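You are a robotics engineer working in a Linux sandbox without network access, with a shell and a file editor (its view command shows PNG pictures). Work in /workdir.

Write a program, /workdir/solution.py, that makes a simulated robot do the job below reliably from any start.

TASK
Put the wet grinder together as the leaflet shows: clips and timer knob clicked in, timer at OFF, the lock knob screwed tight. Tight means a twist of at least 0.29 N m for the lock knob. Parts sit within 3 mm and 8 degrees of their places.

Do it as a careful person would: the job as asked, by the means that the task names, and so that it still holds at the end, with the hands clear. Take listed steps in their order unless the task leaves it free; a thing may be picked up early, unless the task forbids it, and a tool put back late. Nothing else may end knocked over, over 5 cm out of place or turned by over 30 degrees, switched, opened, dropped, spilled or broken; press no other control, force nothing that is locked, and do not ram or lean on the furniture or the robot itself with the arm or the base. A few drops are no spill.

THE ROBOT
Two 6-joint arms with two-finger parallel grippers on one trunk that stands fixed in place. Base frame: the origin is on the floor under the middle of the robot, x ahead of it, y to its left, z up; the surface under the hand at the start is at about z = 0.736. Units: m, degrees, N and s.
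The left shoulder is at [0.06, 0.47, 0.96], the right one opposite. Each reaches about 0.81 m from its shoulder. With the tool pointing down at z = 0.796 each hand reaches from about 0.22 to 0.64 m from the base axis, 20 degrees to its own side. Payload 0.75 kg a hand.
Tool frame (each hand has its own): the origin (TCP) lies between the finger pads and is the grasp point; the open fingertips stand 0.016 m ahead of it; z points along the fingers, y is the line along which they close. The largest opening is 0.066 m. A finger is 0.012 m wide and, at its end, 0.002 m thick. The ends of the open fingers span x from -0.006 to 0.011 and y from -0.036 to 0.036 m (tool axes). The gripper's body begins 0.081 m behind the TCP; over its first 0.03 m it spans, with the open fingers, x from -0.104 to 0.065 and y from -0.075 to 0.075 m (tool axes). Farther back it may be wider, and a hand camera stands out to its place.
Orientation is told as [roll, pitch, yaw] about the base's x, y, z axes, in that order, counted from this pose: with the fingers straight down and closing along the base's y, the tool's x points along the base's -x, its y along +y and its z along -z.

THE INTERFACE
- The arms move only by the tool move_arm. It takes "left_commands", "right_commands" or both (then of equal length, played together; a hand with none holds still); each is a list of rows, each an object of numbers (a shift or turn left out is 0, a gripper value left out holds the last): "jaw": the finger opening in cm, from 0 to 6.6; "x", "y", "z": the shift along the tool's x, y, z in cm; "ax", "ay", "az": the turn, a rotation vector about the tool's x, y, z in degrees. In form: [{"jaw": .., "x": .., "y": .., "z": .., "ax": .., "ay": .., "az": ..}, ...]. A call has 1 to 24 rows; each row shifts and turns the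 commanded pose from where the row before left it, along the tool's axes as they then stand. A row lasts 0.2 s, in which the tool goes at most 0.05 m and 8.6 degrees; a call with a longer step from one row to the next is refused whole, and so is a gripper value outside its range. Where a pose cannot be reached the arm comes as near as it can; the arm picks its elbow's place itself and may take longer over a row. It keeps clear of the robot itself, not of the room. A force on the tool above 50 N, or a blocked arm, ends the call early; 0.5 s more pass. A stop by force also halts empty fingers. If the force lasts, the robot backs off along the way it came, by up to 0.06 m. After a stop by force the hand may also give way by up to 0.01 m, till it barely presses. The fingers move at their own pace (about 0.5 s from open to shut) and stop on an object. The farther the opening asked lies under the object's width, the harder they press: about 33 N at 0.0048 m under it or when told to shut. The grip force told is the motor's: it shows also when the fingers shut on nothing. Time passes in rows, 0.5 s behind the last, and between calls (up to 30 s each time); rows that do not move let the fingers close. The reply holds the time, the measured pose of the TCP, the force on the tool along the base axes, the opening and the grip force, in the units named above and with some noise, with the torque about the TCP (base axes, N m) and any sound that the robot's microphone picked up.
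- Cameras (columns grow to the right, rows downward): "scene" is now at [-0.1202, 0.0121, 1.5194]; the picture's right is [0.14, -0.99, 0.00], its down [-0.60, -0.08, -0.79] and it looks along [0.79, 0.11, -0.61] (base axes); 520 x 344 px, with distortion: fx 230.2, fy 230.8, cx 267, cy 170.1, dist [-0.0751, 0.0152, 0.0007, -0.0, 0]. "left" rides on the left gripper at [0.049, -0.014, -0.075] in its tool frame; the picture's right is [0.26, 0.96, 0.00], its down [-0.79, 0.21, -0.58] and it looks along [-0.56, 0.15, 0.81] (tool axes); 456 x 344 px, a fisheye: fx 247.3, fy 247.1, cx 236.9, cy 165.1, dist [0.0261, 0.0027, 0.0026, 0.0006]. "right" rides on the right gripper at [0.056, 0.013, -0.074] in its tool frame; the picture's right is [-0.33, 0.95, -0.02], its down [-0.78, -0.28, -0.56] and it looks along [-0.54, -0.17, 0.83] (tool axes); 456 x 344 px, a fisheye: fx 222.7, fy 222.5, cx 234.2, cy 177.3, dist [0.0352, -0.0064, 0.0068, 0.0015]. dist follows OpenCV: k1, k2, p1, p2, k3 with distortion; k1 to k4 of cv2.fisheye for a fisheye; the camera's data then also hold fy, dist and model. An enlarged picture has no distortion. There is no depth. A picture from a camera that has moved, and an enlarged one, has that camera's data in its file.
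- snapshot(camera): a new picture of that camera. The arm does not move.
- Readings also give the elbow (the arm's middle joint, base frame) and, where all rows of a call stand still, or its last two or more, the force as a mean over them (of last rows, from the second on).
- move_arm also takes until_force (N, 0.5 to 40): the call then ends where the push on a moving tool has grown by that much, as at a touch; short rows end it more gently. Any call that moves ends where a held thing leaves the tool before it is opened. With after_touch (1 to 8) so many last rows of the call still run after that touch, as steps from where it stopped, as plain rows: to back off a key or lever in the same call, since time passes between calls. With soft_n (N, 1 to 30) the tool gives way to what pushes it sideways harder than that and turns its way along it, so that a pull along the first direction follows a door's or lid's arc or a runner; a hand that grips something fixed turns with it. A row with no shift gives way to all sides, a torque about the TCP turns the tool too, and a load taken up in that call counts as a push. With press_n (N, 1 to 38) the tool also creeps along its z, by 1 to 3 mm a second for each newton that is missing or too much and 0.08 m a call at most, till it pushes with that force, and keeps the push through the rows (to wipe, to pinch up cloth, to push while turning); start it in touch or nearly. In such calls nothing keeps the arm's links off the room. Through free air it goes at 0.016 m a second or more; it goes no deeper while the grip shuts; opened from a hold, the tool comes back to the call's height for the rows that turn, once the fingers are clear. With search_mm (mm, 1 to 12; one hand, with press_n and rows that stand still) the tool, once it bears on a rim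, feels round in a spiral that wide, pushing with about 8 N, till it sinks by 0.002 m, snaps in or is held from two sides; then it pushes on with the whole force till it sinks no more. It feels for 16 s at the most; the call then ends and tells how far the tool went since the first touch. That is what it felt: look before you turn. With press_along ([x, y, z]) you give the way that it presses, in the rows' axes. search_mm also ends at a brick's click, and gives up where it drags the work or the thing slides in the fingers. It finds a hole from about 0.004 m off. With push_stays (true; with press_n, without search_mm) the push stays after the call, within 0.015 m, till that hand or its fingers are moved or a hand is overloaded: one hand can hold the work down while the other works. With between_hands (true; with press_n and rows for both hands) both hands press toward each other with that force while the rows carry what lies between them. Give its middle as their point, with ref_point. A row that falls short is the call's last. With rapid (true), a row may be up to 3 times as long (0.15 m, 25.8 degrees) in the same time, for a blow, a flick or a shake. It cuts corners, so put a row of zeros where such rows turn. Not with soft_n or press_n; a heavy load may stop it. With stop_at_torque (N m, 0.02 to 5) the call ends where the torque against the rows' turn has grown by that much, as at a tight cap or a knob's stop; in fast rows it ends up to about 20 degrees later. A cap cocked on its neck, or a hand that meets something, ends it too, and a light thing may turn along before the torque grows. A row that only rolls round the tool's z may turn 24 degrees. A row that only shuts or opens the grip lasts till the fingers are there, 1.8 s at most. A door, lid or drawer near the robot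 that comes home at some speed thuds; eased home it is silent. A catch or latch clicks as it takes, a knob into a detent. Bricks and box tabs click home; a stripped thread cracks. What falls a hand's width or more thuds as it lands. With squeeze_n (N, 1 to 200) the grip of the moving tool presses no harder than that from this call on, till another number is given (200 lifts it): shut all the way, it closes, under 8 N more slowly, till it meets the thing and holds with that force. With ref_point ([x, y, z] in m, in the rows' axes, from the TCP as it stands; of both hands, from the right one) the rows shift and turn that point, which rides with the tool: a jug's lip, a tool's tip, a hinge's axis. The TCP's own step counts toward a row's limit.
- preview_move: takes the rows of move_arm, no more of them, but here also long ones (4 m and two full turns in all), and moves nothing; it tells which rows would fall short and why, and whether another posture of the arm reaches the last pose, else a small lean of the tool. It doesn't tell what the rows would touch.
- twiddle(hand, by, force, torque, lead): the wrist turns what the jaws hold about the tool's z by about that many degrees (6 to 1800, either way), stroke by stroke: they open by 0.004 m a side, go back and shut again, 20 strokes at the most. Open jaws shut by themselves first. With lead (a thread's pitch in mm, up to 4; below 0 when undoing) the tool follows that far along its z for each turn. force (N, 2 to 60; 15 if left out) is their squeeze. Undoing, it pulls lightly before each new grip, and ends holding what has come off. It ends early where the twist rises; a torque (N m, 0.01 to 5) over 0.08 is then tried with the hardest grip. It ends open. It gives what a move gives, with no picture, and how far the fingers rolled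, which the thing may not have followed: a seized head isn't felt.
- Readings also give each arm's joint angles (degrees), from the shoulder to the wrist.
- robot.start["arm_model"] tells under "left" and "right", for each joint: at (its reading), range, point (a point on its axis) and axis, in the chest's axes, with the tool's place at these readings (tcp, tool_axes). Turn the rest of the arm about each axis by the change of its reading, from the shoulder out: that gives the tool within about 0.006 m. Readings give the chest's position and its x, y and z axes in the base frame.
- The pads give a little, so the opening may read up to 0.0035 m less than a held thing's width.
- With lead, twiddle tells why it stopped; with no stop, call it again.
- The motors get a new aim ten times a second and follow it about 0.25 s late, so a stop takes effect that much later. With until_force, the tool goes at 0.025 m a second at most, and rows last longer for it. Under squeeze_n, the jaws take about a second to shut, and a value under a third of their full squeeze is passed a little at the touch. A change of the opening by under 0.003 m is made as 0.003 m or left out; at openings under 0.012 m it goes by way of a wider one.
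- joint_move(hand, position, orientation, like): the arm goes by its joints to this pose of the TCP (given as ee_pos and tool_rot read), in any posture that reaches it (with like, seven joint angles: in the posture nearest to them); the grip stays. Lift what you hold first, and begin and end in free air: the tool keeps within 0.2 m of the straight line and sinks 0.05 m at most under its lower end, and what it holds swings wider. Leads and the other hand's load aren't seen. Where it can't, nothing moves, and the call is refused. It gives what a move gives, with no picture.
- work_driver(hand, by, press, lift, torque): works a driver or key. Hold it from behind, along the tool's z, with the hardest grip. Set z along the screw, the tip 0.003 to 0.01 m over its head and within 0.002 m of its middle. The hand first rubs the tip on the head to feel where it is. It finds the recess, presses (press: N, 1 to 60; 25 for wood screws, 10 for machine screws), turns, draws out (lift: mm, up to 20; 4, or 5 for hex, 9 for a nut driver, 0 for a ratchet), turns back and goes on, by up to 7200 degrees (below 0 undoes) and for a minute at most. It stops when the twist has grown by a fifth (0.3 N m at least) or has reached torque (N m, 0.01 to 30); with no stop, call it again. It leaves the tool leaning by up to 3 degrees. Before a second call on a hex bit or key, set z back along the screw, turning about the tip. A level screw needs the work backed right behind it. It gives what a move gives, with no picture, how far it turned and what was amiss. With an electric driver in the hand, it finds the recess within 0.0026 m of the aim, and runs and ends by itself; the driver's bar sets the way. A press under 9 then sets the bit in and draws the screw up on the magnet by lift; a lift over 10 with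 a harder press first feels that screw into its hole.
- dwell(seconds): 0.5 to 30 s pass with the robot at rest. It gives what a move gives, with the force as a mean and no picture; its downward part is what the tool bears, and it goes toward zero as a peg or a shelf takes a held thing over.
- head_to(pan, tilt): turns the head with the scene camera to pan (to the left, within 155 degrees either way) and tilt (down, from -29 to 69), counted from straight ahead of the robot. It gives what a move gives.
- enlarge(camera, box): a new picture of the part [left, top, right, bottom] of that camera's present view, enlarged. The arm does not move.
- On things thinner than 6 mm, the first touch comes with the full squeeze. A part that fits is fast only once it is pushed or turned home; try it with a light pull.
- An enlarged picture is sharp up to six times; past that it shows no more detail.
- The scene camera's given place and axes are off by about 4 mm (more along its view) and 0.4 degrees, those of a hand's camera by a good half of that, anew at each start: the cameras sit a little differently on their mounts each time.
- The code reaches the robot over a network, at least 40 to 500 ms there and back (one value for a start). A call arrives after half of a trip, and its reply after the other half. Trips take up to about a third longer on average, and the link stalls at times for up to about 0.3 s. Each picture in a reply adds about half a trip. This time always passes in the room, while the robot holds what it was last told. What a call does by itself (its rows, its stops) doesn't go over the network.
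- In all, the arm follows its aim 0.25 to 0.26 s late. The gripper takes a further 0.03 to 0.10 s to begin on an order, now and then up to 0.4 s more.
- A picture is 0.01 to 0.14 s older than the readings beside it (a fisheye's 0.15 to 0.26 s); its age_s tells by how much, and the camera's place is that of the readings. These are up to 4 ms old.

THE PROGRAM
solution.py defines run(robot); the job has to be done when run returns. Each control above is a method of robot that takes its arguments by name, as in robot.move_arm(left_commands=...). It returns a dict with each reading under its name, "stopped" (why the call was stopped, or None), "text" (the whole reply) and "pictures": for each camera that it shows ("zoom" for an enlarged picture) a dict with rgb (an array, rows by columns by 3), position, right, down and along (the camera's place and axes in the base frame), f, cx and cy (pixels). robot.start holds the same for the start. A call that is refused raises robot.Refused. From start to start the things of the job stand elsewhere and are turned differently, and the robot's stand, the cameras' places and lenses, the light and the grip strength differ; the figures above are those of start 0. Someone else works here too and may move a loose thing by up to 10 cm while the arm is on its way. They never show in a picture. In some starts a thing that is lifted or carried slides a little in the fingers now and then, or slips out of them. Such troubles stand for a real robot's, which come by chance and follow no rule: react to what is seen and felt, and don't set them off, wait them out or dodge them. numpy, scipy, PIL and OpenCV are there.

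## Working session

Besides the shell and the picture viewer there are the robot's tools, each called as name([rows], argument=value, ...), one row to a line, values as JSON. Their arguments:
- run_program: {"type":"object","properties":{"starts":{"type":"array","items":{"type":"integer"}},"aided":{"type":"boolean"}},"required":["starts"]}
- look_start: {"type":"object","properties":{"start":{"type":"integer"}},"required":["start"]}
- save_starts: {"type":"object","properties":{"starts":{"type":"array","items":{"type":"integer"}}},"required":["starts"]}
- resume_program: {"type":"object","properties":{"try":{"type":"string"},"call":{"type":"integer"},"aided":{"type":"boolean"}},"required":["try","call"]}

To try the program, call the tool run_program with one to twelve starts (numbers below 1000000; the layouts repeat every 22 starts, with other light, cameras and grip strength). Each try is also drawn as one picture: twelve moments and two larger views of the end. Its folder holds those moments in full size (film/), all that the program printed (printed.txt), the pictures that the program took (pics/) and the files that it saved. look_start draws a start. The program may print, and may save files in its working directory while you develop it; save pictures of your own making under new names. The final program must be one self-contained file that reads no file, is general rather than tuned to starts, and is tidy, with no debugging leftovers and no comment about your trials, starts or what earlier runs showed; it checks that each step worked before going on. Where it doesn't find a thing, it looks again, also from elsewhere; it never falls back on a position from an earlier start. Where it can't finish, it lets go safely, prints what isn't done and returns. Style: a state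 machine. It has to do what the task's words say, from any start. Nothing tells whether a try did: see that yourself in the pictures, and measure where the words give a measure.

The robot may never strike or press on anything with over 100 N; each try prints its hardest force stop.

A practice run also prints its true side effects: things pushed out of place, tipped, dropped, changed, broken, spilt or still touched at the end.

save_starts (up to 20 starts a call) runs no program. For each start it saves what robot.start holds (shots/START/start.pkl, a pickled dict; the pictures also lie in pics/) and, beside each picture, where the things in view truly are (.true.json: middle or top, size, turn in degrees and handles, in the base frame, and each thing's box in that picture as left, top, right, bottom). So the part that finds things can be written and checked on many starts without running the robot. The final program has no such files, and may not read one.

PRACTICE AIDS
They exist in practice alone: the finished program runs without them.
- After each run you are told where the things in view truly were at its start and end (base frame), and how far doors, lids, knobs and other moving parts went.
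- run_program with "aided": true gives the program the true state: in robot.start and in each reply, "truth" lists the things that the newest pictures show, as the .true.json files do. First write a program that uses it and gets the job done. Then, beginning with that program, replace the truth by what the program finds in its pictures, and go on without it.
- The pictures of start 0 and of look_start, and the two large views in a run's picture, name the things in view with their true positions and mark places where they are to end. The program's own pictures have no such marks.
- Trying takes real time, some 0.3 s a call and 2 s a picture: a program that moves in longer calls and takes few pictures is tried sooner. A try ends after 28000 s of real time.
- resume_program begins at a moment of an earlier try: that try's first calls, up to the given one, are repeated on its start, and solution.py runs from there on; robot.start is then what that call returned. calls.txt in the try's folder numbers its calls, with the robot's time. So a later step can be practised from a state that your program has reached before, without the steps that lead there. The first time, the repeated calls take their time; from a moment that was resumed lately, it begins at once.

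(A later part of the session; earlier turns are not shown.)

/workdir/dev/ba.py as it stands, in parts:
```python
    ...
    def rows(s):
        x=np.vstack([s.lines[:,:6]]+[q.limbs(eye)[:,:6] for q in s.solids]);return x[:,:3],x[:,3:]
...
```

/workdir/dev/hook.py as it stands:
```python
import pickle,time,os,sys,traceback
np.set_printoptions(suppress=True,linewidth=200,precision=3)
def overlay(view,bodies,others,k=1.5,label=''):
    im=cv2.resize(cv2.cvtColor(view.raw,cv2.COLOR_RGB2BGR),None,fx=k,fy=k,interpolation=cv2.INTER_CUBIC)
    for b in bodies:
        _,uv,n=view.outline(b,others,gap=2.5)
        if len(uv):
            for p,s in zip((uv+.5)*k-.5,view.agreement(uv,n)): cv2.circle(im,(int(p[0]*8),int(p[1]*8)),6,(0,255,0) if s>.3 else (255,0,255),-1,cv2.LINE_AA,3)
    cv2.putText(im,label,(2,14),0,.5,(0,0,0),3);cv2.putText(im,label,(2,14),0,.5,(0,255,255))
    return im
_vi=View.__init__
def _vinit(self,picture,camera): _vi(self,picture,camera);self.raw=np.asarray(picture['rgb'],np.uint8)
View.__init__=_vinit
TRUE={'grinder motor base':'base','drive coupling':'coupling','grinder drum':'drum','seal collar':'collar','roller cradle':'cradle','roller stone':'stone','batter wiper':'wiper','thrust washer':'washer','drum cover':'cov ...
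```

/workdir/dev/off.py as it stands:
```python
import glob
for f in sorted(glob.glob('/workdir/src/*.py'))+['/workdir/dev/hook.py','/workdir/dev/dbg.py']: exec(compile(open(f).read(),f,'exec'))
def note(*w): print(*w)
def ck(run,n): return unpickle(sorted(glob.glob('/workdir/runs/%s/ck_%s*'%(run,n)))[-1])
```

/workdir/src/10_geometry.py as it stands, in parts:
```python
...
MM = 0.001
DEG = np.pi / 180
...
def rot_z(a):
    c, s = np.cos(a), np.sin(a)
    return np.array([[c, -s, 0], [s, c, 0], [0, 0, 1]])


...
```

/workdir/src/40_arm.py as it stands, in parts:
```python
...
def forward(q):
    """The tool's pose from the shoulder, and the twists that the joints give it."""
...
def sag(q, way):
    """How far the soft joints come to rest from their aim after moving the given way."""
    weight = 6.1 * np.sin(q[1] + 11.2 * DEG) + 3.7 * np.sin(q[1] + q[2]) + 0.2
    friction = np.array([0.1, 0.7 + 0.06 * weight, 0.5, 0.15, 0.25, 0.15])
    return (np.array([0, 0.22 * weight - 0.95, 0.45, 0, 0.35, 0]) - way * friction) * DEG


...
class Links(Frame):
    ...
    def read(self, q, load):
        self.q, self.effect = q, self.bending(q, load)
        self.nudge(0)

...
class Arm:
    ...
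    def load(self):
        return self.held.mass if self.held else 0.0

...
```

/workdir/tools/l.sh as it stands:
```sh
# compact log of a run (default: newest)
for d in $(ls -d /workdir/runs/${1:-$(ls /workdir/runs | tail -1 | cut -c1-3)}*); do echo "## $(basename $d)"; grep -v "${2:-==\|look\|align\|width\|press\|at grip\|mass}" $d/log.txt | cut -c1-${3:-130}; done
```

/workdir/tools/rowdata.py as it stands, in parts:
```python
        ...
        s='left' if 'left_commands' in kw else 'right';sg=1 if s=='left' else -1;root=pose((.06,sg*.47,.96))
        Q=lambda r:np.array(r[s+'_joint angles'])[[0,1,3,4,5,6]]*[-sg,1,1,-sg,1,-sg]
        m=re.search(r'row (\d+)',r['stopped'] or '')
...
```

resume_program(try="040_start0", call=99, aided=true)

```text
start 0: the program ran to its end; ended at 201 s after 15 calls; force stops 0; side effects: wg drum is still touched; picture: runs/041_start0/film.png
truly, at the start (base frame, m): grinder motor base middle [0.596, 0.03, 0.845], turned -89.0 degrees; drive coupling middle [0.418, -0.153, 0.751], turned 49.0 degrees; grinder drum middle [0.5, 0.331, 0.791], turned 11.0 degrees; seal collar middle [0.384, -0.247, 0.75], turned -4.0 degrees; roller cradle middle [0.687, -0.236, 0.778], turned 76.0 degrees; roller stone middle [0.562, -0.151, 0.773], turned 152.0 degrees; batter wiper middle [0.704, -0.355, 0.767], turned 80.0 degrees; roller stone middle [0.557, -0.284, 0.773], turned 85.0 degrees; batter wiper middle [0.514, -0.353, 0.767], turned 113.0 degrees; thrust washer middle [0.4, -0.288, 0.75], turned -83.0 degrees; drum cover middle [0.767, 0.286, 0.759], turned -15.0 degrees; axle clip middle [0.439, -0.21, 0.75], turned 93.0 degrees; axle clip middle [0.478, -0.256, 0.75], turned -153.0 degrees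; lock knob middle [0.419, -0.365, 0.76], turned -104.0 degrees; timer knob middle [0.45, -0.307, 0.758], turned 152.0 degrees; parts board middle [0.558, -0.279, 0.743], turned -93.0 degrees
truly, at the end (base frame, m): grinder motor base middle [0.429, 0.027, 0.845], turned -90.0 degrees; drive coupling middle [0.45, 0.027, 0.824], turned -7.0 degrees; grinder drum middle [0.501, 0.341, 0.843], turned 15.0 degrees; seal collar middle [0.384, -0.247, 0.75], turned -4.0 degrees; roller cradle middle [0.687, -0.236, 0.778], turned 76.0 degrees; roller stone middle [0.562, -0.151, 0.773], turned 152.0 degrees; batter wiper middle [0.704, -0.355, 0.767], turned 80.0 degrees; roller stone middle [0.557, -0.284, 0.773], turned 85.0 degrees; batter wiper middle [0.514, -0.353, 0.767], turned 113.0 degrees; thrust washer middle [0.4, -0.288, 0.75], turned -83.0 degrees; drum cover middle [0.767, 0.286, 0.759], turned -15.0 degrees; axle clip middle [0.439, -0.21, 0.75], turned 92.0 degrees; axle clip middle [0.478, -0.256, 0.75], turned -152.0 degrees; lock knob middle [0.419, -0.365, 0.76], turned -104.0 degrees; timer knob middle [0.45, -0.307, 0.758], turned 152.0 degrees; parts board middle [0.608, 0.317, 0.741], turned -94.0 degrees
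short 22 5 rows 5 moved [ 2.  1. 21.] F [  2.9  -0.7 -25.8] err [4.3 1.7] dt 1.7
short 22 5 rows 5 moved [ 1.  0. 20.] F [  1.2  -1.1 -25.9] err [4.3 1.7] dt 1.7
short 22 5 rows 5 moved [ 2.  0. 21.] F [  2.   -0.2 -25.7] err [4.3 1.6] dt 1.9
down -66 12 rows 12 moved [  2.  -1. -62.] F [ 1.4 -1.6 -3.5] err [1.1 0.8] dt 3.1
: stopped in row 10 (left hand): the arm was b
long 66 15 rows 15 moved [-6.  2.  1.] F [ 1.7 -1.  -6. ] err None dt 2.6
down -0.7000000000000339 12 rows 12 moved [ 4. -1.  2.] F [ 0.5  0.3 -6.4] err [1.5 1. ] dt 4.0
: stopped in row 6 (left hand): the arm was bl
faster 120 15 rows 15 moved [-7.  2.  1.] F [ 2.7 -1.9 -4.6] err None dt 1.9
down -3.2999999999999696 15 rows 15 moved [ 3. -1.  0.] F [ 2.8 -0.6 -3.8] err [1.3 0.4] dt 4.7
slower 30 15 rows 15 moved [-2.  2.  7.] F [ 18.2  -5.6 -40.4] err [7.4 1.2] dt 3.7
down -10.399999999999965 8 rows 9 moved [ 3.  0. -7.] F [ 2.9  1.2 -3.3] err [1.3 0.5] dt 2.5
7 30 7 rows 7 moved [-1.  2.  8.] F [ 17.3  -5.7 -38.1] err [7.3 1.3] dt 2.1
8 34 8 rows 8 moved [-1.  1.  9.] F [ 19.2  -5.4 -39.2] err [7.7 1.2] dt 2.3
: stopped in row 9 (left hand): the arm was bl
9 38 9 rows 9 moved [-3.  2.  8.] F [ 1.2 -0.9 -4. ] err None dt 2.9
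left: ['drum']
```

```bash
cd /workdir
grep -h "pulled" runs/040_start*/log.txt | awk '{print}' | head -0; for s in 0 1 2 3 4 6 7 8 9 10 11; do echo "s$s $(grep pulled runs/040_start$s/log.txt | head -7 | sed 's/.*pulled//' | tr -d ' ' | tr '\n' ' ' | cut -c1-420)"; done; cat > /tmp/a.py <<'E'
exec(open('/workdir/dev/off.py').read())
np.set_printoptions(suppress=True,linewidth=200,precision=1)
D=pickle.load(open('/tmp/rows.pkl','rb'))
for run,top in(('040_start1',110),('040_start3',95),('040_start9',66)):
    print(run)
    for c in D:
        if c['run']==run and c['g']>20 and c['n']<top and len(c['A'])>3:
            R=rot_z(-c['q'][0]*DEG)
            print('  ',c['n'],c['s'][0],len(c['A'])-1,'q',c['q'][:5],'dq',(c['q']-c['q0'])[:5],'err',(c['q']-c['A'][-1])[:5],'r %.3f'%np.hypot(*forward(np.radians(c['q']))[0][:2,3]),R@c['F'],(c['stop'] or '')[30:50])
E
python /tmp/a.py | cut -c1-190 | awk 'NR<9 || (NR>12 && NR<24) || NR>27'
```

```text
s0 left[-0.032,-0.002,0.0][-0.025,0.004,0.0]17.0 left[-0.06,-0.004,0.0][-0.06,-0.004,0.0]17.0 left[-0.06,0.0,0.0][-0.059,0.002,0.0]17.5 left[-0.025,-0.005,0.0][-0.023,-0.004,0.0]19.2 
s1 right[-0.032,0.001,0.0][-0.001,-0.0,0.0]34.2 right[-0.006,0.006,0.0][-0.0,-0.0,-0.0]38.0 right[-0.002,0.002,0.0][-0.0,-0.0,0.0]38.0 right[-0.003,0.003,0.0][-0.0,0.0,0.0]38.0 right[-0.002,0.002,0.0][0.0,0.0,-0.0]38.0 right[-0.003,0.003,0.0][0.0,-0.0,0.0]38.0 right[-0.003,0.003,0.0][-0.0,-0.0,-0.0]38.0 
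s2 left[-0.031,-0.01,0.0][-0.03,-0.009,0.0]12.9 left[-0.05,-0.01,0.0][-0.05,-0.009,0.0]13.2 
s3 left[-0.029,-0.013,0.0][-0.01,0.001,0.0]28.7 left[-0.024,-0.024,0.0][0.0,0.0,0.0]38.0 left[-0.002,-0.002,0.0][0.0,-0.0,-0.0]38.0 left[-0.003,-0.003,0.0][-0.0,-0.0,-0.0]38.0 left[-0.003,-0.003,0.0][-0.0,0.0,0.0]38.0 left[-0.003,-0.003,0.0][-0.0,0.0,0.0]38.0 left[-0.002,-0.002,0.0][-0.0,-0.0,0.0]38.0 
s4 left[-0.031,-0.009,0.0][-0.032,-0.01,-0.0]11.1 left[-0.05,-0.01,0.0][-0.05,-0.009,-0.0]11.3 
s6 left[-0.032,-0.007,0.0][-0.036,-0.01,0.0]8.3 left[-0.035,0.0,0.0][-0.035,-0.001,0.0]8.1 
s7 left[-0.03,-0.012,0.0][-0.025,-0.007,0.0]16.6 left[-0.055,-0.024,0.0][-0.057,-0.026,0.0]14.7 left[-0.05,-0.02,0.0][-0.049,-0.02,0.0]15.0 
s8 left[-0.026,-0.019,0.0][-0.018,-0.01,0.0]20.4 left[-0.048,-0.037,0.0][-0.048,-0.036,-0.0]20.7 left[-0.015,-0.02,0.0][-0.013,-0.023,0.0]20.1 
s9 right[-0.032,0.004,0.0][-0.018,-0.005,0.0]22.2 right[-0.058,0.008,0.0][-0.049,0.003,0.0]29.4 right[-0.015,0.01,0.0][-0.0,0.001,0.0]38.0 right[-0.004,0.003,0.0][0.0,-0.0,-0.0]38.0 right[-0.003,0.002,0.0][-0.001,0.002,0.0]38.0 right[-0.006,0.004,0.0][0.0,0.0,0.0]38.0 right[-0.003,0.002,0.0][-0.0,-0.0,0.0]38.0 
s10 right[-0.032,0.001,0.0][-0.031,0.001,0.0]12.8 right[-0.06,0.002,0.0][-0.059,0.003,0.0]13.8 right[-0.06,0.004,0.0][-0.06,0.004,-0.0]13.3 right[-0.025,0.005,0.0][-0.024,0.005,-0.0]14.0 
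s11 right[-0.031,0.009,0.0][-0.034,0.014,0.0]9.0 right[-0.058,0.015,0.0][-0.057,0.016,0.0]9.4 right[-0.059,0.01,0.0][-0.058,0.011,0.0]10.2 
040_start1
   56 r 6 q [40.  49.2 63.2 31.6 34.3] dq [ 0.3 -1.   2.  -0.4 -2.4] err [-2.1  3.9 -1.6 -1.4 -0.6] r 0.662 [-17.2   2.2  -4.2]  the force on the to
   60 r 6 q [40.3 49.4 62.7 30.4 34.6] dq [ 0.2  0.1 -0.3 -0.8  0.2] err [-6.6  3.3  1.2 -1.6 -0. ] r 0.662 [-20.1 -23.4 -12.6] 
   61 r 3 q [40.2 49.3 63.  30.5 34.3] dq [-0.1 -0.1  0.3  0.1 -0.3] err [-0.1  1.2  0.7  0.1 -0.1] r 0.662 [10.8  0.2  1.6] 
   63 r 4 q [40.3 49.3 62.8 30.1 34.4] dq [ 0.1  0.  -0.2 -0.4  0.1] err [-6.8  3.4  1.4 -1.3 -0.2] r 0.663 [ -8.7 -24.5 -14.6] 
   64 r 3 q [40.3 49.2 63.  30.  34.3] dq [ 0.  -0.1  0.2 -0.1 -0.1] err [-0.1  1.2  0.6 -0.   0.1] r 0.662 [-17.5   1.   -2.1] 
   66 r 4 q [40.4 49.3 62.7 29.5 34.5] dq [ 0.1  0.1 -0.3 -0.5  0.2] err [-6.8  3.5  1.3 -1.4 -0. ] r 0.662 [-13.1 -26.  -13.8] 
   67 r 3 q [40.4 49.3 62.9 29.7 34.4] dq [ 0.   0.   0.2  0.2 -0.1] err [-0.1  1.3  0.7  0.3  0.1] r 0.662 [-13.6   0.4   1.8] 
   75 r 4 q [40.8 49.4 62.3 26.8 34.7] dq [ 0.2  0.1 -0.3 -1.1  0.3] err [-6.7  3.6  1.3 -2.   0.1] r 0.662 [-11.4 -25.9 -12.7] 
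   76 r 3 q [40.8 49.3 62.4 26.7 34.6] dq [ 0.  -0.1  0.1 -0.1 -0.1] err [-0.1  1.3  0.6 -0.   0.2] r 0.662 [ 1.4  0.9 -2.4] 
   90 l 4 q [-43.5  50.3  61.8  -6.7  31.2] dq [-0.1 -0.1  0.3  0.3 -0.2] err [6.8 3.4 1.8 1.1 0.1] r 0.667 [ -9.8  26.6 -10.7] 
   91 l 3 q [-43.5  50.3  61.5  -6.6  31.4] dq [ 0.   0.  -0.3  0.1  0.2] err [0.  1.4 0.  0.  0.5] r 0.667 [ 7.4 -1.5  0.5] 
   93 l 4 q [-43.5  50.3  61.6  -6.3  31.5] dq [0.  0.  0.1 0.3 0.1] err [6.9 3.4 1.5 1.1 0.4] r 0.667 [-23.   27.4 -13.8] 
   94 l 3 q [-43.5  50.4  61.3  -6.3  31.7] dq [ 0.   0.1 -0.3  0.   0.2] err [ 0.1  1.4  0.1 -0.   0.4] r 0.667 [-14.6  -1.6   1.3] 
   96 l 4 q [-43.6  50.4  61.5  -6.   31.6] dq [-0.1  0.   0.2  0.3 -0.1] err [6.9 3.4 1.7 1.1 0.2] r 0.667 [-22.5  27.4 -12.7] 
   97 l 3 q [-43.6  50.4  61.4  -6.   31.5] dq [ 0.   0.  -0.1  0.  -0.1] err [ 0.   1.4  0.3 -0.1  0.1] r 0.667 [13.6 -0.7  3.3] 
   99 l 4 q [-43.6  50.3  61.7  -5.5  31.4] dq [ 0.  -0.1  0.3  0.5 -0.1] err [6.9 3.3 1.8 1.3 0.3] r 0.666 [-14.7  25.4 -12.7] 
   100 l 3 q [-43.7  50.3  61.5  -5.5  31.5] dq [-0.1  0.  -0.2  0.   0.1] err [ 0.   1.4  0.2 -0.1  0.3] r 0.667 [10.7 -0.9 -1.1] 
   102 l 4 q [-43.7  50.3  61.7  -5.1  31.4] dq [ 0.   0.   0.2  0.4 -0.1] err [6.9 3.4 1.7 1.2 0.3] r 0.666 [-19.9  26.3 -14. ] 
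   109 l 3 q [-43.9  50.4  61.1  -3.7  31.9] dq [ 0.   0.1 -0.3  0.3  0. ] err [0.  1.4 0.1 0.2 0.3] r 0.667 [-2.2  1.   0.3] 
040_start3
   49 l 11 q [-37.   39.3  81.  -30.3  30. ] dq [-1.4 -2.4  4.5  1.7 -4.2] err [ 3.7  3.5 -0.6  1.3 -0.8] r 0.603 [ 43.   16.  -11.5] 
   52 l 12 q [-37.1  39.3  81.1 -29.7  29.6] dq [-0.1 -0.1  0.   0.6 -0.1] err [ 8.3  2.6  1.2  1.3 -0.3] r 0.603 [-2.7 -2.2  0.6]  the arm was blocked
   56 l 4 q [-37.2  39.2  81.2 -29.5  29.4] dq [-0.1 -0.1  0.1  0.2 -0.1] err [ 6.2  2.9  1.3  1.1 -0.6] r 0.603 [  5.9  28.2 -10.1] 
   57 l 3 q [-37.3  39.3  81.1 -28.6  29.3] dq [-0.1  0.1 -0.1  0.9 -0.1] err [-0.1  1.3  0.3  1.   0.1] r 0.603 [13.9  3.   0.4] 
   59 l 4 q [-37.5  39.2  81.  -27.3  29.6] dq [-0.2 -0.1 -0.1  1.3  0.3] err [ 6.2  2.9  1.1  2.2 -0. ] r 0.603 [-14.4  27.6 -12.3] 
   60 l 3 q [-37.5  39.3  80.9 -27.3  29.4] dq [ 0.   0.1 -0.1  0.  -0.2] err [-0.   1.3  0.3  0.1  0. ] r 0.604 [18.2  0.3  0.4] 
   62 l 4 q [-37.6  39.3  81.  -26.9  29.5] dq [-0.1  0.   0.1  0.4  0.1] err [ 6.3  3.   1.4  1.3 -0.2] r 0.603 [-10.3  27.3 -10.1] 
   63 l 3 q [-37.6  39.3  80.9 -26.8  29.5] dq [ 0.   0.  -0.1  0.1  0. ] err [0.  1.2 0.4 0.2 0.2] r 0.603 [ 6.6  0.1 -0.2] 
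   65 l 4 q [-37.7  39.4  80.4 -25.8  30.3] dq [-0.1  0.1 -0.5  1.   0.8] err [6.3 3.1 0.8 1.9 0.5] r 0.603 [-11.2  25.5 -13.3] 
   66 l 3 q [-37.6  39.4  80.5 -26.2  30. ] dq [ 0.1  0.   0.1 -0.4 -0.3] err [ 0.1  1.2  0.4 -0.3 -0.1] r 0.603 [5.7 1.  0.1] 
   68 l 4 q [-37.8  39.4  80.4 -25.5  30.3] dq [-0.2  0.  -0.1  0.7  0.3] err [ 6.1  3.   1.2  1.6 -0. ] r 0.603 [-14.9  24.  -14.6] 
   69 l 3 q [-37.8  39.5  80.3 -25.4  30.2] dq [ 0.   0.1 -0.1  0.1 -0.1] err [-0.   1.3  0.3  0.2  0.1] r 0.603 [10.6 -0.6  0.4] 
   81 l 4 q [-39.8  38.2  82.5 -14.1  25.6] dq [-0.2 -0.1 -0.1  1.   0.5] err [6.1 3.  1.1 1.9 0.5] r 0.603 [-15.3  26.5 -13.5] 
   82 l 3 q [-39.7  38.4  82.4 -14.3  25.7] dq [ 0.1  0.2 -0.1 -0.2  0.1] err [ 0.1  1.4  0.2 -0.   0.3] r 0.603 [ 1.9 -1.7 -2.5] 
   84 l 4 q [-39.9  38.3  82.3 -13.8  26.1] dq [-0.2 -0.1 -0.1  0.5  0.4] err [6.1 3.1 1.3 1.4 0.5] r 0.602 [ -7.9  26.3 -14.9] 
   85 l 3 q [-40.   38.4  82.2 -13.4  26.1] dq [-0.1  0.1 -0.1  0.4  0. ] err [-0.1  1.4  0.2  0.6  0.2] r 0.602 [ 0.7  0.1 -3.4] 
   87 l 5 q [-40.1  38.3  82.2 -12.4  26.1] dq [-0.1 -0.1  0.   1.   0. ] err [6.5 3.2 1.3 1.9 0.1] r 0.602 [-13.1  28.2 -14.5] 
   88 l 3 q [-40.1  38.4  82.2 -12.1  25.9] dq [ 0.   0.1  0.   0.3 -0.2] err [-0.   1.4  0.3  0.4 -0. ] r 0.603 [9.  1.2 2. ] 
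   90 l 5 q [-40.2  38.4  81.8 -11.7  26.8] dq [-0.1  0.  -0.4  0.4  0.9] err [6.3 3.2 0.9 1.3 1.1] r 0.602 [ -8.9  26.5 -11.4] 
   91 l 3 q [-40.2  38.6  81.3 -11.5  27.4] dq [ 0.   0.2 -0.5  0.2  0.6] err [ 0.   1.5 -0.2  0.3  0.8] r 0.603 [-21.5  -1.7  -3.9] 
   93 l 5 q [-40.3  38.6  81.3 -11.   27.6] dq [-0.1  0.   0.   0.5  0.2] err [6.3 3.2 1.3 1.4 0.4] r 0.602 [-12.2  29.  -12.9] 
   94 l 3 q [-40.2  38.7  81.3 -11.3  27.3] dq [ 0.1  0.1  0.  -0.3 -0.3] err [ 0.1  1.4  0.4 -0.1 -0. ] r 0.603 [3.8 0.7 0.5] 
040_start9
   47 r 11 q [40.4 38.5 81.  34.8 34.8] dq [ 1.4 -3.9  7.6  1.  -5.3] err [-2.9  3.1 -0.4 -0.8 -1. ] r 0.595 [ 34.4 -12.6  -4.5] 
   50 r 17 q [45.1 32.5 92.3 36.  27. ] dq [ 4.7 -6.  11.3  1.2 -7.6] err [-3.7  3.3 -0.7 -1.1 -0.8] r 0.565 [ 29.2 -17.1  -6. ] 
   53 r 7 q [45.2 32.6 92.1 35.5 27. ] dq [ 0.1  0.  -0.1 -0.3  0.1] err [-6.5  2.3  0.8 -1.  -0.3] r 0.565 [ -5.7 -28.2   0.1] 
   54 r 3 q [45.3 32.6 92.  35.2 26.9] dq [ 0.1  0.  -0.1 -0.3 -0.1] err [ 0.1  1.1  0.2 -0.4  0.2] r 0.566 [-6.1  0.   0. ] 
   56 r 5 q [45.4 32.6 92.  34.8 26.9] dq [ 0.1  0.   0.  -0.4  0. ] err [-6.1  2.7  1.  -1.2 -0.6] r 0.566 [-10.9 -27.9  -9.4] 
   57 r 3 q [45.3 32.6 92.  34.6 26.9] dq [-0.1  0.   0.  -0.2  0. ] err [-0.1  1.1  0.3 -0.3  0.2] r 0.565 [-10.8  -0.    1.4] 
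   59 r 4 q [45.6 32.6 91.6 33.6 27.4] dq [ 0.3  0.  -0.4 -1.   0.5] err [-5.7  2.7  0.6 -1.9 -0. ] r 0.566 [-12.8 -25.5 -10.5] 
   60 r 3 q [45.5 32.6 91.7 34.2 27.2] dq [-0.1  0.   0.1  0.6 -0.2] err [-0.1  1.   0.4  0.5  0.1] r 0.566 [3.3 0.1 0.9] 
   62 r 5 q [45.6 32.6 91.8 34.1 27. ] dq [ 0.1  0.   0.1 -0.1 -0.2] err [-6.4  2.7  1.1 -1.  -0.7] r 0.566 [ -3.8 -30.3  -5.8] 
   63 r 3 q [45.6 32.6 91.7 34.1 27.1] dq [ 0.   0.  -0.1  0.   0.1] err [-0.   1.   0.2 -0.1  0.4] r 0.566 [-1.4  0.6  0.1] 
   65 r 4 q [45.7 32.6 91.6 33.4 27.4] dq [ 0.1  0.  -0.1 -0.7  0.3] err [-5.9  2.7  0.9 -1.5 -0.2] r 0.566 [-13.7 -24.6 -12.7] 
```

```bash
cd /workdir && ls runs | tr '\n' ' '; for r in 033 034 035 036 037; do ls runs/${r}_*/calls.pkl; done; grep -h "press" runs/03[4-7]*/log.txt | head -40 | cut -c1-150;  grep -h "press" runs/040*/log.txt | head
```

```text
002_start0 003_start0 004_start0 005_start0 006_start0 007_start0 008_start0 009_start1 010_start11 010_start7 010_start9 011_start6 012_start6 013_start6 014_start0 015_start0 015_start1 015_start4 015_start9 016_start11 017_start11 017_start9 018_start11 018_start9 019_start11 019_start9 020_start9 021_start9 022_start9 023_start9 024_start9 025_start11 025_start9 026_start11 027_start9 028_start9 029_start9 030_start9 031_start9 032_start9 033_start9 034_start9 035_start9 036_start9 037_start9 038_start0 038_start1 038_start10 038_start11 038_start2 038_start3 038_start4 038_start5 038_start6 038_start7 038_start8 038_start9 039_start9 040_start0 040_start1 040_start10 040_start11 040_start2 040_start3 040_start4 040_start5 040_start6 040_start7 040_start8 040_start9 041_start0 runs/033_start9/calls.pkl
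runs/034_start9/calls.pkl
runs/035_start9/calls.pkl
runs/036_start9/calls.pkl
runs/037_start9/calls.pkl
239 366s pressed [-1.7, -0.4, -6.8] [-6.7, -8.6, 0.2] TRUE [77.1, 0.1, 5.0] 181.0 9 3 -113.0
259 384s pressed [-0.9, 1.0, -7.4] [2.3, 2.1, 30.9] TRUE [74.8, 0.3, 4.0] 181.0 2 3 -113.0
278 401s pressed [-1.3, -1.0, -5.8] [6.9, 6.5, 37.8] TRUE [75.8, 0.7, 3.0] 181.0 3 3 -113.0
298 420s pressed [-3.8, -0.9, -7.8] [13.1, 16.3, 44.0] TRUE [77.0, -0.8, 4.0] 182.0 6 3 -114.0
220 375s press 14 [0.7, -1.0, -3.3] [-2.3, -3.0, 8.4]
221 376s press 18 [1.2, -2.5, -4.1] [14.6, 17.7, 12.4]
222 377s press 22 [1.8, -2.5, -4.8] [-0.3, -1.4, 17.1]
223 378s press 26 [2.2, -2.0, -4.9] [2.2, 1.4, 19.8]
224 379s press 30 [2.8, -0.9, -5.3] [-5.9, -11.2, 20.0]
225 380s press 34 [2.8, -0.9, -5.6] [-14.5, -24.5, 27.6]
226 381s press 38 [-1.3, -7.2, -5.2] [13.5, 13.5, 26.8]
227 382s press 42 [1.8, -2.9, -5.5] [-16.9, -29.1, 35.9]
250 415s press 14 [0.4, -1.7, -8.8] [10.7, 14.1, 17.7]
251 416s press 18 [0.9, -1.6, -9.1] [10.9, 13.8, 19.7]
252 417s press 22 [1.4, -2.0, -10.0] [-7.4, -12.0, 20.3]
253 418s press 26 [1.4, -2.2, -10.1] [-9.5, -13.8, 25.0]
254 419s press 30 [2.9, -1.4, -10.5] [10.6, 15.3, 31.3]
255 420s press 34 [2.5, -2.0, -10.4] [-7.5, -13.0, 23.0]
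256 421s press 38 [2.6, -2.2, -10.7] [8.2, 7.9, 31.9]
257 422s press 42 [2.7, -2.1, -10.6] [4.6, 2.3, 33.7]
258 423s press 46 [3.1, -1.9, -10.8] [12.0, 15.4, 43.3]
766 1388s press 14 [-0.338, 0.205, -0.817] [10.2, 19.8, 5.3]
767 1390s press 21 [-0.24, 0.3, -0.801] [-6.3, -13.0, 20.2]
768 1391s press 27 [-0.3, 0.4, -1.5] [-2.9, -5.5, 25.8]
474 858s press 14 [0.613, -0.26, 0.483] [-4.5, -13.0, 13.9]
475 859s press 21 [0.879, -0.175, 0.174] [0.4, 5.0, 19.0]
476 860s press 27 [0.1, -1.1, 0.8] [10.6, 21.4, 12.1]
477 861s press 32 [0.829, -0.725, -0.634] [-6.6, -14.5, 28.6]
```

```bash
cd /workdir && cat > /tmp/a.py <<'E'
exec(open('/workdir/dev/off.py').read())
np.set_printoptions(suppress=True,linewidth=200,precision=2)
D=pickle.load(open('/tmp/rows.pkl','rb'))
R=[]
for c in D:
    if c['stop'] or len(c['A'])<4: continue
    log=open('runs/%s/log.txt'%c['run']).read()
    st=[m for m in re.findall(r'(\d+) \d+s == (\w+) (\w+)',log) if int(m[0])<c['n']][-1]
    held=c['g']>20
    if held and st[1] not in('pick','carry','align'): continue
    if st[1] in('click',): continue
    m={'drum':1.4,'stone':.3,'cradle':.1,'cover':.1}.get(st[2],0)*held
    q=np.radians(c['q']);T,J=forward(q);A=c['A'];k=-2 if np.abs(A[-1]-A[-2]).max()>.01 else -3
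    if len(A)+k<2: continue
    R.append((c['run']+c['s'],m,q,-J[2],c['q']-A[-1],A[-1]-A[k],c['q']-c['q0']))
ids=sorted({r[0] for r in R})
for j in(1,2,4,0,3,5):
  for way in(1,-1):
    S=[r for r in R if way*r[5][j]>.15 and (way*r[6][j]>1 or abs(r[6][j])>5)]
    def feat(r):
        q,l,m=r[2],r[3],r[1]
        return {1:[l[1]-l[2],np.sin(q[1]+q[2])*.3,l[2]-np.sin(q[1]+q[2])*.3,m*l[1]*(m>1),m*l[1]*(m<1),1],2:[np.sin(q[1]+q[2])*.3,l[2]-np.sin(q[1]+q[2])*.3,m*l[2],1]}.get(j,[l[j],m*l[j],1])
    X=np.array([feat(r) for r in S]);y=np.array([r[4][j] for r in S]);w=np.ones(len(y))
    for _ in range(6):
        b=np.linalg.lstsq(X*w[:,None],y*w,rcond=None)[0];e=y-X@b;w=1/np.sqrt(1+(e/.4)**2)
    I=np.array([ids.index(r[0]) for r in S]);off=np.array([np.median(e[I==i]) if (I==i).sum()>3 else 0 for i in range(len(ids))])
    old=y-np.array([sag(r[2],np.full(6,way))[j]/DEG+(9.8*r[1]*r[3][j])*(1-.16*way)/4.6 for r in S]);o2=np.array([np.median(old[I==i]) if (I==i).sum()>3 else 0 for i in range(len(ids))])
    print('q%d way %d n %d'%(j+1,way,len(y)),b,'sd %.2f; per arm sd %.2f (%.2f..%.2f); within %.2f; old mean %.2f within %.2f'%(e.std(),off.std(),off.min(),off.max(),(e-off[I]).std(),old.mean(),(old-o2[I]).std()))
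E
python /tmp/a.py
```

```text
q2 way 1 n 446 [ 1.59  1.45  0.88  1.6   2.81 -0.46] sd 0.30; per arm sd 0.07 (-0.15..0.13); within 0.29; old mean 0.75 within 0.30
q2 way -1 n 327 [5.28 3.   1.33 3.03 6.93 0.67] sd 0.33; per arm sd 0.11 (-0.23..0.16); within 0.31; old mean 0.78 within 0.35
q3 way 1 n 376 [ 0.06 -0.23  1.94 -0.13] sd 0.57; per arm sd 0.12 (-0.20..0.32); within 0.55; old mean -0.11 within 0.55
q3 way -1 n 271 [ 3.32  0.16  1.56 -0.14] sd 0.56; per arm sd 0.13 (-0.35..0.21); within 0.54; old mean -0.24 within 0.55
q5 way 1 n 362 [ 0.96  3.51 -0.19] sd 0.34; per arm sd 0.10 (-0.25..0.18); within 0.33; old mean -0.25 within 0.33
q5 way -1 n 479 [1.7  2.12 0.24] sd 0.36; per arm sd 0.09 (-0.21..0.19); within 0.35; old mean -0.29 within 0.37
q1 way 1 n 149 [ 0.    0.   -0.16] sd 0.25; per arm sd 0.07 (-0.16..0.18); within 0.24; old mean -0.06 within 0.24
q1 way -1 n 166 [0.   0.   0.15] sd 0.24; per arm sd 0.07 (-0.13..0.13); within 0.23; old mean 0.05 within 0.23
q4 way 1 n 255 [ 3.52  4.06 -0.13] sd 0.27; per arm sd 0.08 (-0.21..0.11); within 0.27; old mean -0.04 within 0.30
q4 way -1 n 260 [2.87 5.58 0.18] sd 0.31; per arm sd 0.13 (-0.32..0.25); within 0.29; old mean 0.08 within 0.32
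q6 way 1 n 310 [ 0.    0.   -0.27] sd 0.38; per arm sd 0.16 (-0.23..0.54); within 0.35; old mean -0.10 within 0.35
q6 way -1 n 314 [0.   0.   0.18] sd 0.35; per arm sd 0.13 (-0.27..0.33); within 0.33; old mean 0.04 within 0.33
```

```bash
cd /workdir && sed -i "s|Q=lambda r:np.array(r\[s+'_joint angles'\])\[\[0,1,3,4,5,6\]\]\*\[-sg,1,1,-sg,1,-sg\]|Q=lambda r:np.degrees(backward(inverse(root)@pose(r[s+'_ee_pos'],Rotation.from_euler('xyz',r[s+'_tool_rot'],degrees=True).as_matrix()@FINGERS_DOWN)))|" tools/rowdata.py && python tools/rowdata.py 040 && python /tmp/a.py; cat > /tmp/c.py <<'E'
import pickle,numpy as np
np.set_printoptions(suppress=True,linewidth=200,precision=2)
D=pickle.load(open('/tmp/rows.pkl','rb'))
print(np.array([(c['q']-c['A'][-1])[0] for c in D if c['run']=='040_start4' and c['s']=='right'][:130]))
E
python /tmp/c.py
```

```text
q2 way 1 n 451 [ 1.57  1.32  0.86  1.61  3.28 -0.42] sd 0.31; per arm sd 0.07 (-0.12..0.15); within 0.30; old mean 0.75 within 0.31
q2 way -1 n 328 [5.34 2.83 1.32 3.06 6.83 0.7 ] sd 0.34; per arm sd 0.11 (-0.23..0.17); within 0.32; old mean 0.78 within 0.35
q3 way 1 n 380 [ 0.3  -0.28  1.92 -0.17] sd 0.58; per arm sd 0.11 (-0.17..0.36); within 0.57; old mean -0.09 within 0.57
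q3 way -1 n 273 [ 3.62  0.49  1.57 -0.23] sd 0.57; per arm sd 0.13 (-0.32..0.23); within 0.55; old mean -0.22 within 0.55
q5 way 1 n 363 [ 0.59  3.51 -0.23] sd 0.34; per arm sd 0.09 (-0.21..0.17); within 0.33; old mean -0.30 within 0.34
q5 way -1 n 479 [1.32 2.67 0.22] sd 0.37; per arm sd 0.09 (-0.18..0.17); within 0.36; old mean -0.32 within 0.38
q1 way 1 n 149 [ 0.    0.   -0.16] sd 0.25; per arm sd 0.08 (-0.17..0.14); within 0.24; old mean -0.07 within 0.24
q1 way -1 n 166 [0.   0.   0.15] sd 0.24; per arm sd 0.06 (-0.12..0.17); within 0.24; old mean 0.05 within 0.24
q4 way 1 n 258 [ 2.95  4.68 -0.13] sd 0.28; per arm sd 0.07 (-0.13..0.11); within 0.28; old mean -0.02 within 0.30
q4 way -1 n 260 [2.28 6.5  0.18] sd 0.32; per arm sd 0.12 (-0.30..0.20); within 0.30; old mean 0.07 within 0.32
q6 way 1 n 314 [-0.    0.   -0.25] sd 0.39; per arm sd 0.15 (-0.24..0.51); within 0.36; old mean -0.09 within 0.36
q6 way -1 n 318 [0.   0.   0.18] sd 0.35; per arm sd 0.13 (-0.31..0.36); within 0.34; old mean 0.04 within 0.34
[-0.39  0.04 -0.22 -0.    0.57 -0.12 -0.25 -0.12  0.1   0.07  0.01 -0.11 -0.19 -0.08  0.21 -0.01 -0.02  0.    0.03  0.03  0.22 -0.09  0.01 -0.    0.1  -0.1   0.16 -0.13 -0.05  0.04  0.03  0.04  0.04
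 -0.22 -0.21 -0.16 -0.02 -0.1  -0.24 -0.25 -0.08  0.02 -0.01  0.02  0.06  0.09  0.15 -0.17 -0.17  0.03 -0.05 -0.16  0.19  0.16 -0.01 -0.05 -0.19 -0.04  0.06 -0.22 -0.18 -0.01 -0.13  0.04  0.12 -0.03
  0.24  0.24  0.15  0.08  0.03  0.03  0.15  0.2   0.17  0.09  0.05 -0.23 -0.23 -0.16  0.16  0.   -0.03 -0.23 -0.17  0.05  0.17 -0.17  0.01 -0.02 -0.04  0.04  0.12  0.18  0.23  0.17 -0.02  0.04  0.03
  0.08  0.25  0.22  0.04 -0.23 -0.22 -0.16 -0.12  0.04 -0.1   0.12  0.11 -0.29  0.16 -0.1   0.13 -0.28  0.02  0.04  0.06  0.42 -0.49 -0.28 -0.16 -0.12 -0.01 -0.15 -0.18 -0.18 -0.01 -0.01]
```

```bash
cd /workdir && cat >> /tmp/a.py <<'E'
print()
S=[r for r in R if r[1]<.2 and (np.abs(r[5][[1,2,4]])>.1).all()]
def feat(r):
    q,l=r[2],r[3];s=np.sign(r[5]);w=5*(l[1]-l[2])+3*l[2]
    return [1,w,s[1],s[1]*w,s[2],s[4],r[5][1],r[5][2],r[5][4]]
X=np.array([feat(r) for r in S]);Y=np.array([r[4] for r in S]);b=np.linalg.lstsq(X,Y,rcond=None)[0];E=Y-X@b
print(len(S));print(b.T[[1,2,4]]);print(E.std(0));print(np.corrcoef(E.T))
P=np.array([rot_z(-r[2][0])@(forward(r[2])[1]@np.radians(e))[:3] for r,e in zip(S,E)])/MM;print('tip',P.std(0))
v=np.array([np.abs(r[5][:3]).max() for r in S]);q3=np.array([r[2][2]/DEG for r in S])
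for m,n in((v<1.2,'slow'),(v>2.5,'fast'),(q3<50,'stretched'),(q3>80,'bent')): print(n,m.sum(),E[m].std(0),P[m].std(0))
E
python /tmp/a.py | tail -17
```

```text
652
[[ 0.01  0.73 -0.71 -0.27 -0.03  0.    0.14  0.09  0.07]
 [ 0.55 -0.13  0.19 -0.05 -0.4   0.07 -0.13 -0.14 -0.11]
 [-0.26  0.16 -0.2   0.08 -0.   -0.24  0.04  0.05  0.03]]
[0.22 0.37 0.55 0.33 0.37 0.4 ]
[[ 1.    0.04  0.06 -0.24 -0.05  0.44]
 [ 0.04  1.   -0.68 -0.02  0.4  -0.01]
 [ 0.06 -0.68  1.    0.03 -0.83 -0.05]
 [-0.24 -0.02  0.03  1.    0.01 -0.74]
 [-0.05  0.4  -0.83  0.01  1.    0.01]
 [ 0.44 -0.01 -0.05 -0.74  0.01  1.  ]]
tip [1.19 1.45 2.61]
slow 247 [0.17 0.36 0.45 0.38 0.34 0.43] [0.96 1.32 3.2 ]
fast 113 [0.27 0.47 0.7  0.23 0.44 0.34] [1.23 1.64 3.34]
stretched 86 [0.16 0.67 1.19 0.24 0.67 0.28] [1.13 1.63 3.77]
bent 379 [0.26 0.23 0.29 0.33 0.26 0.43] [1.21 1.29 1.12]
```

```bash
cd /workdir && grep -B6 "carry stone" runs/040_start*/log.txt | grep mass; cat > /tmp/c.py <<'E'
import pickle,numpy as np
np.set_printoptions(suppress=True,linewidth=200,precision=1)
D=pickle.load(open('/tmp/rows.pkl','rb'))
for c in D:
    if c['run'] in('040_start4','040_start11') and c['s']=='right' and c['g']>20 and .052<c['w']<.06: print(c['n'],c['q'][1:3],(c['q']-c['q0'])[1:3],(c['q']-c['A'][-1])[1:3],c['F'])
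E
python /tmp/c.py; bash tools/l.sh 040_start4 '==\|width\|press\|at grip\|mass\|xx' 170 | sed -n '/plan clip/,/plan wiper/p' | head -70
```

```text
runs/040_start10/log.txt-134 271s mass -16.7 0.5
runs/040_start10/log.txt-154 311s mass -16.6 0.4
runs/040_start11/log.txt-154 283s mass -11.2 4.2
runs/040_start4/log.txt-154 281s mass -13.1 3.2
runs/040_start4/log.txt-201 363s mass -12.5 3.5
runs/040_start6/log.txt-137 275s mass -16.0 0.0
runs/040_start8/log.txt-212 411s mass -16.3 0.5
152 [38.  86.6] [ 0.1 -0.1] [ 0.4 -0.3] [6.  1.9 6.4]
153 [34.5 84.7] [-3.4 -1.9] [3.2 0.3] [ -3.2  -1.3 -11.2]
154 [35.2 85.6] [0.7 0.9] [0.1 0.5] [5.7 0.7 4.2]
155 [47.3 27.1] [ 12.1 -58.6] [ 1.2 -1.2] [5.8 4.8 6.2]
156 [49.7 27.1] [2.4 0. ] [0.8 0.1] [0.3 0.6 2.9]
158 [53.  30.6] [3.3 3.5] [0.4 0.5] [7.7 7.1 6.2]
160 [53.7 29.1] [ 0.7 -1.4] [ 1.1 -0. ] [-24.4 -29.3  -9. ]
161 [52.8 30.7] [-0.8  1.5] [3.2 0.3] [16.2 19.6 -1.8]
162 [53.6 29.3] [ 0.8 -1.4] [ 1.1 -0.1] [-24.8 -30.3  -7.1]
163 [49.9 38.9] [-3.7  9.6] [0.5 0. ] [10.6 14.7 14.9]
164 [52.7 31.4] [ 2.8 -7.5] [0.3 1.7] [-24.1 -28.2  -8.5]
166 [49.6 28.3] [-3.1 -3.1] [3.4 0.1] [17.3 21.6  1.3]
168 [51.9 32.4] [2.3 4.1] [-0.2  1.6] [0.8 1.8 4.8]
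170 [53.1 30.5] [ 1.2 -2. ] [0.2 1.6] [-22.1 -28.9  -7.9]
171 [53.5 29.9] [ 0.4 -0.5] [0.5 1.2] [-22.6 -29.2  -9.3]
172 [53.5 29.9] [-0. -0.] [1.7 0.3] [ 4.5  5.5 -0.1]
173 [53.  37.9] [-0.4  8. ] [ 3.3 -0.5] [19.7 24.4 -0.6]
174 [53.1 37.3] [ 0.1 -0.6] [1.8 0.2] [-16.8 -21.9  -7.8]
152 [42.1 80.1] [0.1 0. ] [0.2 0.1] [-11.6  -4.1   4.5]
153 [38.5 79.3] [-3.5 -0.8] [3.4 0.7] [ -1.2   0.3 -13.1]
154 [39.7 79.7] [1.2 0.4] [ 0.8 -0.1] [ 0.  -0.7  3.2]
155 [49.5 29.4] [  9.8 -50.3] [-0.4  2.5] [0.8 0.6 3. ]
157 [47.9 41.9] [-1.5 12.5] [0.7 0.2] [-0.7 -1.   2.8]
159 [48.5 41.2] [ 0.6 -0.6] [1.2 0.1] [0.3 1.3 0.6]
160 [48.3 41.4] [-0.3  0.2] [ 4.1 -0.3] [22.1 29.  -0.8]
161 [48.1 41.4] [-0.2 -0. ] [ 4.  -0.4] [12.  13.7 -5.7]
162 [46.2 47.5] [-1.8  6.1] [-1.9 -0.7] [ 5.5  5.7 30.9]
163 [48.2 41.7] [ 2.  -5.7] [0.9 0.8] [-21.2 -27.9  -7.6]
165 [51.  26.8] [  2.8 -14.9] [0.8 1. ] [-20.1 -26.7 -11.4]
167 [52.1 35.1] [1.1 8.3] [ 1.4 -0.1] [-20.5 -26.9  -7.6]
169 [51.9 34.1] [-0.2 -1. ] [ 4.3 -0.2] [ -1.3  -3.8 -11. ]
170 [51.9 34.9] [-0.   0.8] [ 4.3 -0.2] [11.7 16.8 -7.2]
171 [51.7 35.6] [-0.2  0.7] [2.2 1. ] [ 5.4  8.9 -3.6]
172 [51.6 42.4] [-0.2  6.9] [ 0.6 -0. ] [ 2.3  2.2 10.9]
173 [51.6 42.3] [ 0.  -0.1] [2.2 0.6] [ 9.9 13.4  3. ]
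199 [47.4 69.7] [0.  0.1] [ 0.4 -0.1] [12.6  7.5 10.2]
200 [44.4 68.6] [-3. -1.] [3.7 0.7] [ -1.7  -1.2 -12.5]
201 [45.3 68.8] [0.9 0.2] [ 0.7 -0.2] [4.2 2.9 3.5]
202 [45.6 37. ] [  0.2 -31.8] [3.4 0.6] [25.6 30.6  4.4]
204 [44.6 47.6] [-1.  10.7] [ 3.6 -0.4] [20.4 25.9  0.2]
206 [44.8 47.6] [ 0.3 -0. ] [ 1.  -0.5] [2.4 1.9 3.2]
207 [44.9 47.8] [0.  0.2] [ 2.1 -0.5] [-0.1  1.  -1.9]
208 [46.  52.8] [1.2 5. ] [ 0.9 -0.9] [12.1 13.6 14. ]
209 [46.1 52.5] [ 0.  -0.4] [2.  0.3] [-13.5 -17.   -7.1]
212 380s plan clip right 8.6 10.1 True 0.0
214 393s   look 3 base:0.80/34 clip:0.69/104  base[-0.1, -2.1, -0.6] clip[-1.0, -2.0, -1.4]
214 393s TROUBLE the clip is not where it was
218 400s   look 5 base:0.79/178 crad:0.52/277 ston:0.22/99  base[-1.0, -1.8, -0.5]
218 400s   look 5 base:0.79/178 crad:0.52/277 ston:0.23/99  base[-1.0, -1.8, -0.5]
218 400s   look 5 base:0.79/178 crad:0.52/277 ston:0.23/99  base[-1.1, -1.8, -0.5]
219 400s   look 5 base:0.79/178 crad:0.53/278 ston:0.21/99  base[-1.2, -1.8, -0.4]
219 400s   look 5 base:0.79/178 crad:0.53/278 ston:0.24/96  base[-1.2, -1.8, -0.4]
219 400s   look 5 base:0.79/178 crad:0.53/278 ston:0.24/96  base[-1.2, -1.8, -0.4]
223 400s plan clip right 1.5 3.7 False 0.0
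225 410s   look 6 base:0.96/34 clip:0.79/83  base[-1.3, -1.7, -0.5] clip[0.0, -1.7, -0.8]
231 421s   look 8 base:0.76/213 crad:0.69/428 clip:0.69/82 slee:0.06/13  base[-0.9, -1.7, -0.6] clip[-0.8, -0.6, -2.2]
232 421s   look 6 base:0.74/28 crad:0.82/1197 ston:0.34/157 clip:0.74/164  base[-0.9, -1.8, -0.6] clip[-0.8, -0.6, -2.0]
232 421s align [2.4, 1.0, -32.1, -2.7, 2.1, 0.4] [-0.748, 0.094, 0.892, 0.762, -0.083, 0.254]
234 424s   look 7 base:0.78/215 crad:0.72/372 clip:0.73/83  base[-0.9, -1.8, -0.6] clip[-0.9, -1.2, -2.1]
234 424s   look 7 base:0.78/215 crad:0.72/372 clip:0.73/85  base[-0.9, -1.8, -0.6] clip[-0.9, -1.3, -1.9]
234 424s TROUBLE the clip does not lie well in the fingers
235 424s   look 5 base:0.79/178 crad:0.47/270 ston:0.26/99  base[-1.1, -1.6, -0.5]
235 424s   look 5 base:0.79/178 crad:0.47/270 ston:0.27/99  base[-1.1, -1.6, -0.5]
235 424s   look 5 base:0.79/178 crad:0.47/269 ston:0.26/99  base[-1.1, -1.6, -0.5]
237 429s   look 8 base:0.78/211 crad:0.73/456 clip:0.63/81 slee:0.07/15  base[-0.9, -1.6, -0.5] clip[-0.5, -0.6, -2.6]
238 429s   look 6 base:0.75/34 crad:0.84/1284 ston:0.37/165 clip:0.76/161  base[-0.9, -1.6, -0.5] clip[-0.5, -0.6, -2.4]
238 429s align [-1.2, 0.8, -33.7, -2.6, 0.9, 0.7] [-0.8, 0.1, 0.9, 1.2, -0.2, 0.2]
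240 433s   look 7 base:0.79/207 crad:0.72/394 clip:0.71/83  base[-0.9, -1.7, -0.6] clip[-0.8, -1.7, -2.2]
240 433s   look 7 base:0.79/207 crad:0.71/395 clip:0.71/83  base[-0.9, -1.7, -0.6] clip[-0.9, -1.8, -2.0]
240 433s TROUBLE the clip does not lie well in the fingers
241 433s   look 5 base:0.78/178 crad:0.45/272 ston:0.27/99  base[-1.1, -1.3, -0.4]
241 433s   look 5 base:0.78/178 crad:0.46/271 ston:0.28/99  base[-1.2, -1.3, -0.4]
241 433s   look 5 base:0.78/178 crad:0.46/271 ston:0.28/99  base[-1.2, -1.3, -0.4]
243 437s   look 8 base:0.73/212 crad:0.71/455 clip:0.63/82 slee:0.11/15  base[-1.0, -1.9, -0.4] clip[-0.3, -1.1, -2.0]
244 437s   look 6 base:0.81/28 crad:0.82/1259 clip:0.75/162  base[-0.9, -1.8, -0.4] clip[-0.2, -1.0, -1.7]
244 437s align [0.3, -0.4, -32.3, -2.6, 1.2, 0.6] [-0.8, 0.1, 0.9, 1.1, -0.3, 0.2]
246 441s   look 7 base:0.77/214 crad:0.72/349 clip:0.70/83  base[-0.9, -1.8, -0.4] clip[-0.7, -1.1, -0.9]
246 441s   look 7 base:0.77/214 crad:0.72/348 clip:0.69/82  base[-0.9, -1.9, -0.4] clip[-0.6, -1.1, -0.8]
246 441s TROUBLE the clip does not lie well in the fingers
247 441s   look 5 base:0.77/178 crad:0.46/268 ston:0.31/99  base[-1.2, -1.4, -0.3]
247 441s   look 5 base:0.77/177 crad:0.46/268 ston:0.31/96  base[-1.2, -1.4, -0.3]
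247 441s   look 5 base:0.77/177 crad:0.46/268 ston:0.31/96  base[-1.2, -1.4, -0.3]
253 455s   look 6 base:0.96/33 clip:0.81/83  base[-1.3, -1.5, -0.3] clip[0.2, -2.0, -1.9]
256 460s   look 5 base:0.81/178 crad:0.50/274 ston:0.38/98  base[-1.4, -1.9, -0.2]
256 460s   look 5 base:0.81/178 crad:0.50/274 ston:0.37/98  base[-1.4, -2.0, -0.2]
256 460s   look 5 base:0.81/178 crad:0.50/274 ston:0.37/98  base[-1.4, -2.0, -0.2]
258 460s plan clip right 1.5 7.7 False 0.0
260 467s   look 6 base:0.96/33 clip:0.82/81  base[-1.5, -1.9, -0.1] clip[-0.2, -1.7, -0.5]
266 477s   look 8 base:0.78/221 crad:0.72/466 clip:0.62/80 slee:0.37/21  base[-1.0, -1.9, -0.2] clip[-1.2, -0.8, -1.4]
267 477s   look 6 base:0.73/33 crad:0.82/1288 ston:0.38/186 clip:0.72/156  base[-1.0, -1.9, -0.2] clip[-1.0, -0.6, -1.8]
267 477s align [1.3, -0.1, -34.1, -4.3, 3.1, -0.3] [-0.9, 0.1, 0.9, 0.6, 0.3, 0.2]
267 477s TROUBLE the right arm does not reach that far
268 477s   look 5 base:0.79/178 crad:0.49/270 ston:0.36/96  base[-1.3, -1.9, -0.1]
268 477s   look 5 base:0.79/178 crad:0.49/271 ston:0.37/96  base[-1.3, -1.9, -0.1]
268 477s   look 5 base:0.79/178 crad:0.49/271 ston:0.37/96  base[-1.3, -1.9, -0.1]
274 491s   look 5 base:0.96/33 clip:0.81/82  base[-1.4, -1.8, -0.0] clip[0.4, -2.0, -1.4]
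274 491s SKIP clip
274 491s plan clip right 9.2 20.2 True 0.0
276 505s   look 3 clip:0.76/96  clip[-1.0, -2.1, -1.2]
281 513s   look 7 base:0.80/146 clip:0.73/88  base[-1.1, -1.7, -0.1] clip[1.1, -2.0, -0.7]
282 513s   look 3 base:0.76/307 clip:0.72/172  base[-1.2, -2.0, 0.2] clip[0.8, -1.9, -0.3]
287 520s   look 7 base:0.85/154 clip:0.81/79  base[-0.9, -1.7, 0.1] clip[0.9, -1.4, -1.6]
287 520s TROUBLE no hold brings the clip to its place
291 528s   look 5 base:0.79/178 crad:0.47/273  base[-1.4, -2.3, 0.2]
291 528s   look 5 base:0.79/178 crad:0.47/273  base[-1.5, -2.4, 0.2]
291 528s   look 5 base:0.79/178 crad:0.47/273  base[-1.5, -2.4, 0.2]
291 528s TROUBLE no hold brings the clip to its place
292 528s   look 5 base:0.80/178 crad:0.50/271  base[-1.5, -2.4, 0.2]
292 528s   look 5 base:0.80/178 crad:0.50/271  base[-1.5, -2.4, 0.2]
292 528s   look 5 base:0.80/178 crad:0.50/271  base[-1.5, -2.4, 0.2]
292 528s TROUBLE no hold brings the clip to its place
293 528s   look 5 base:0.80/178 crad:0.49/271  base[-1.4, -2.4, 0.3]
293 528s   look 5 base:0.80/178 crad:0.49/271  base[-1.4, -2.4, 0.3]
293 528s   look 5 base:0.80/178 crad:0.49/271  base[-1.4, -2.4, 0.3]
```

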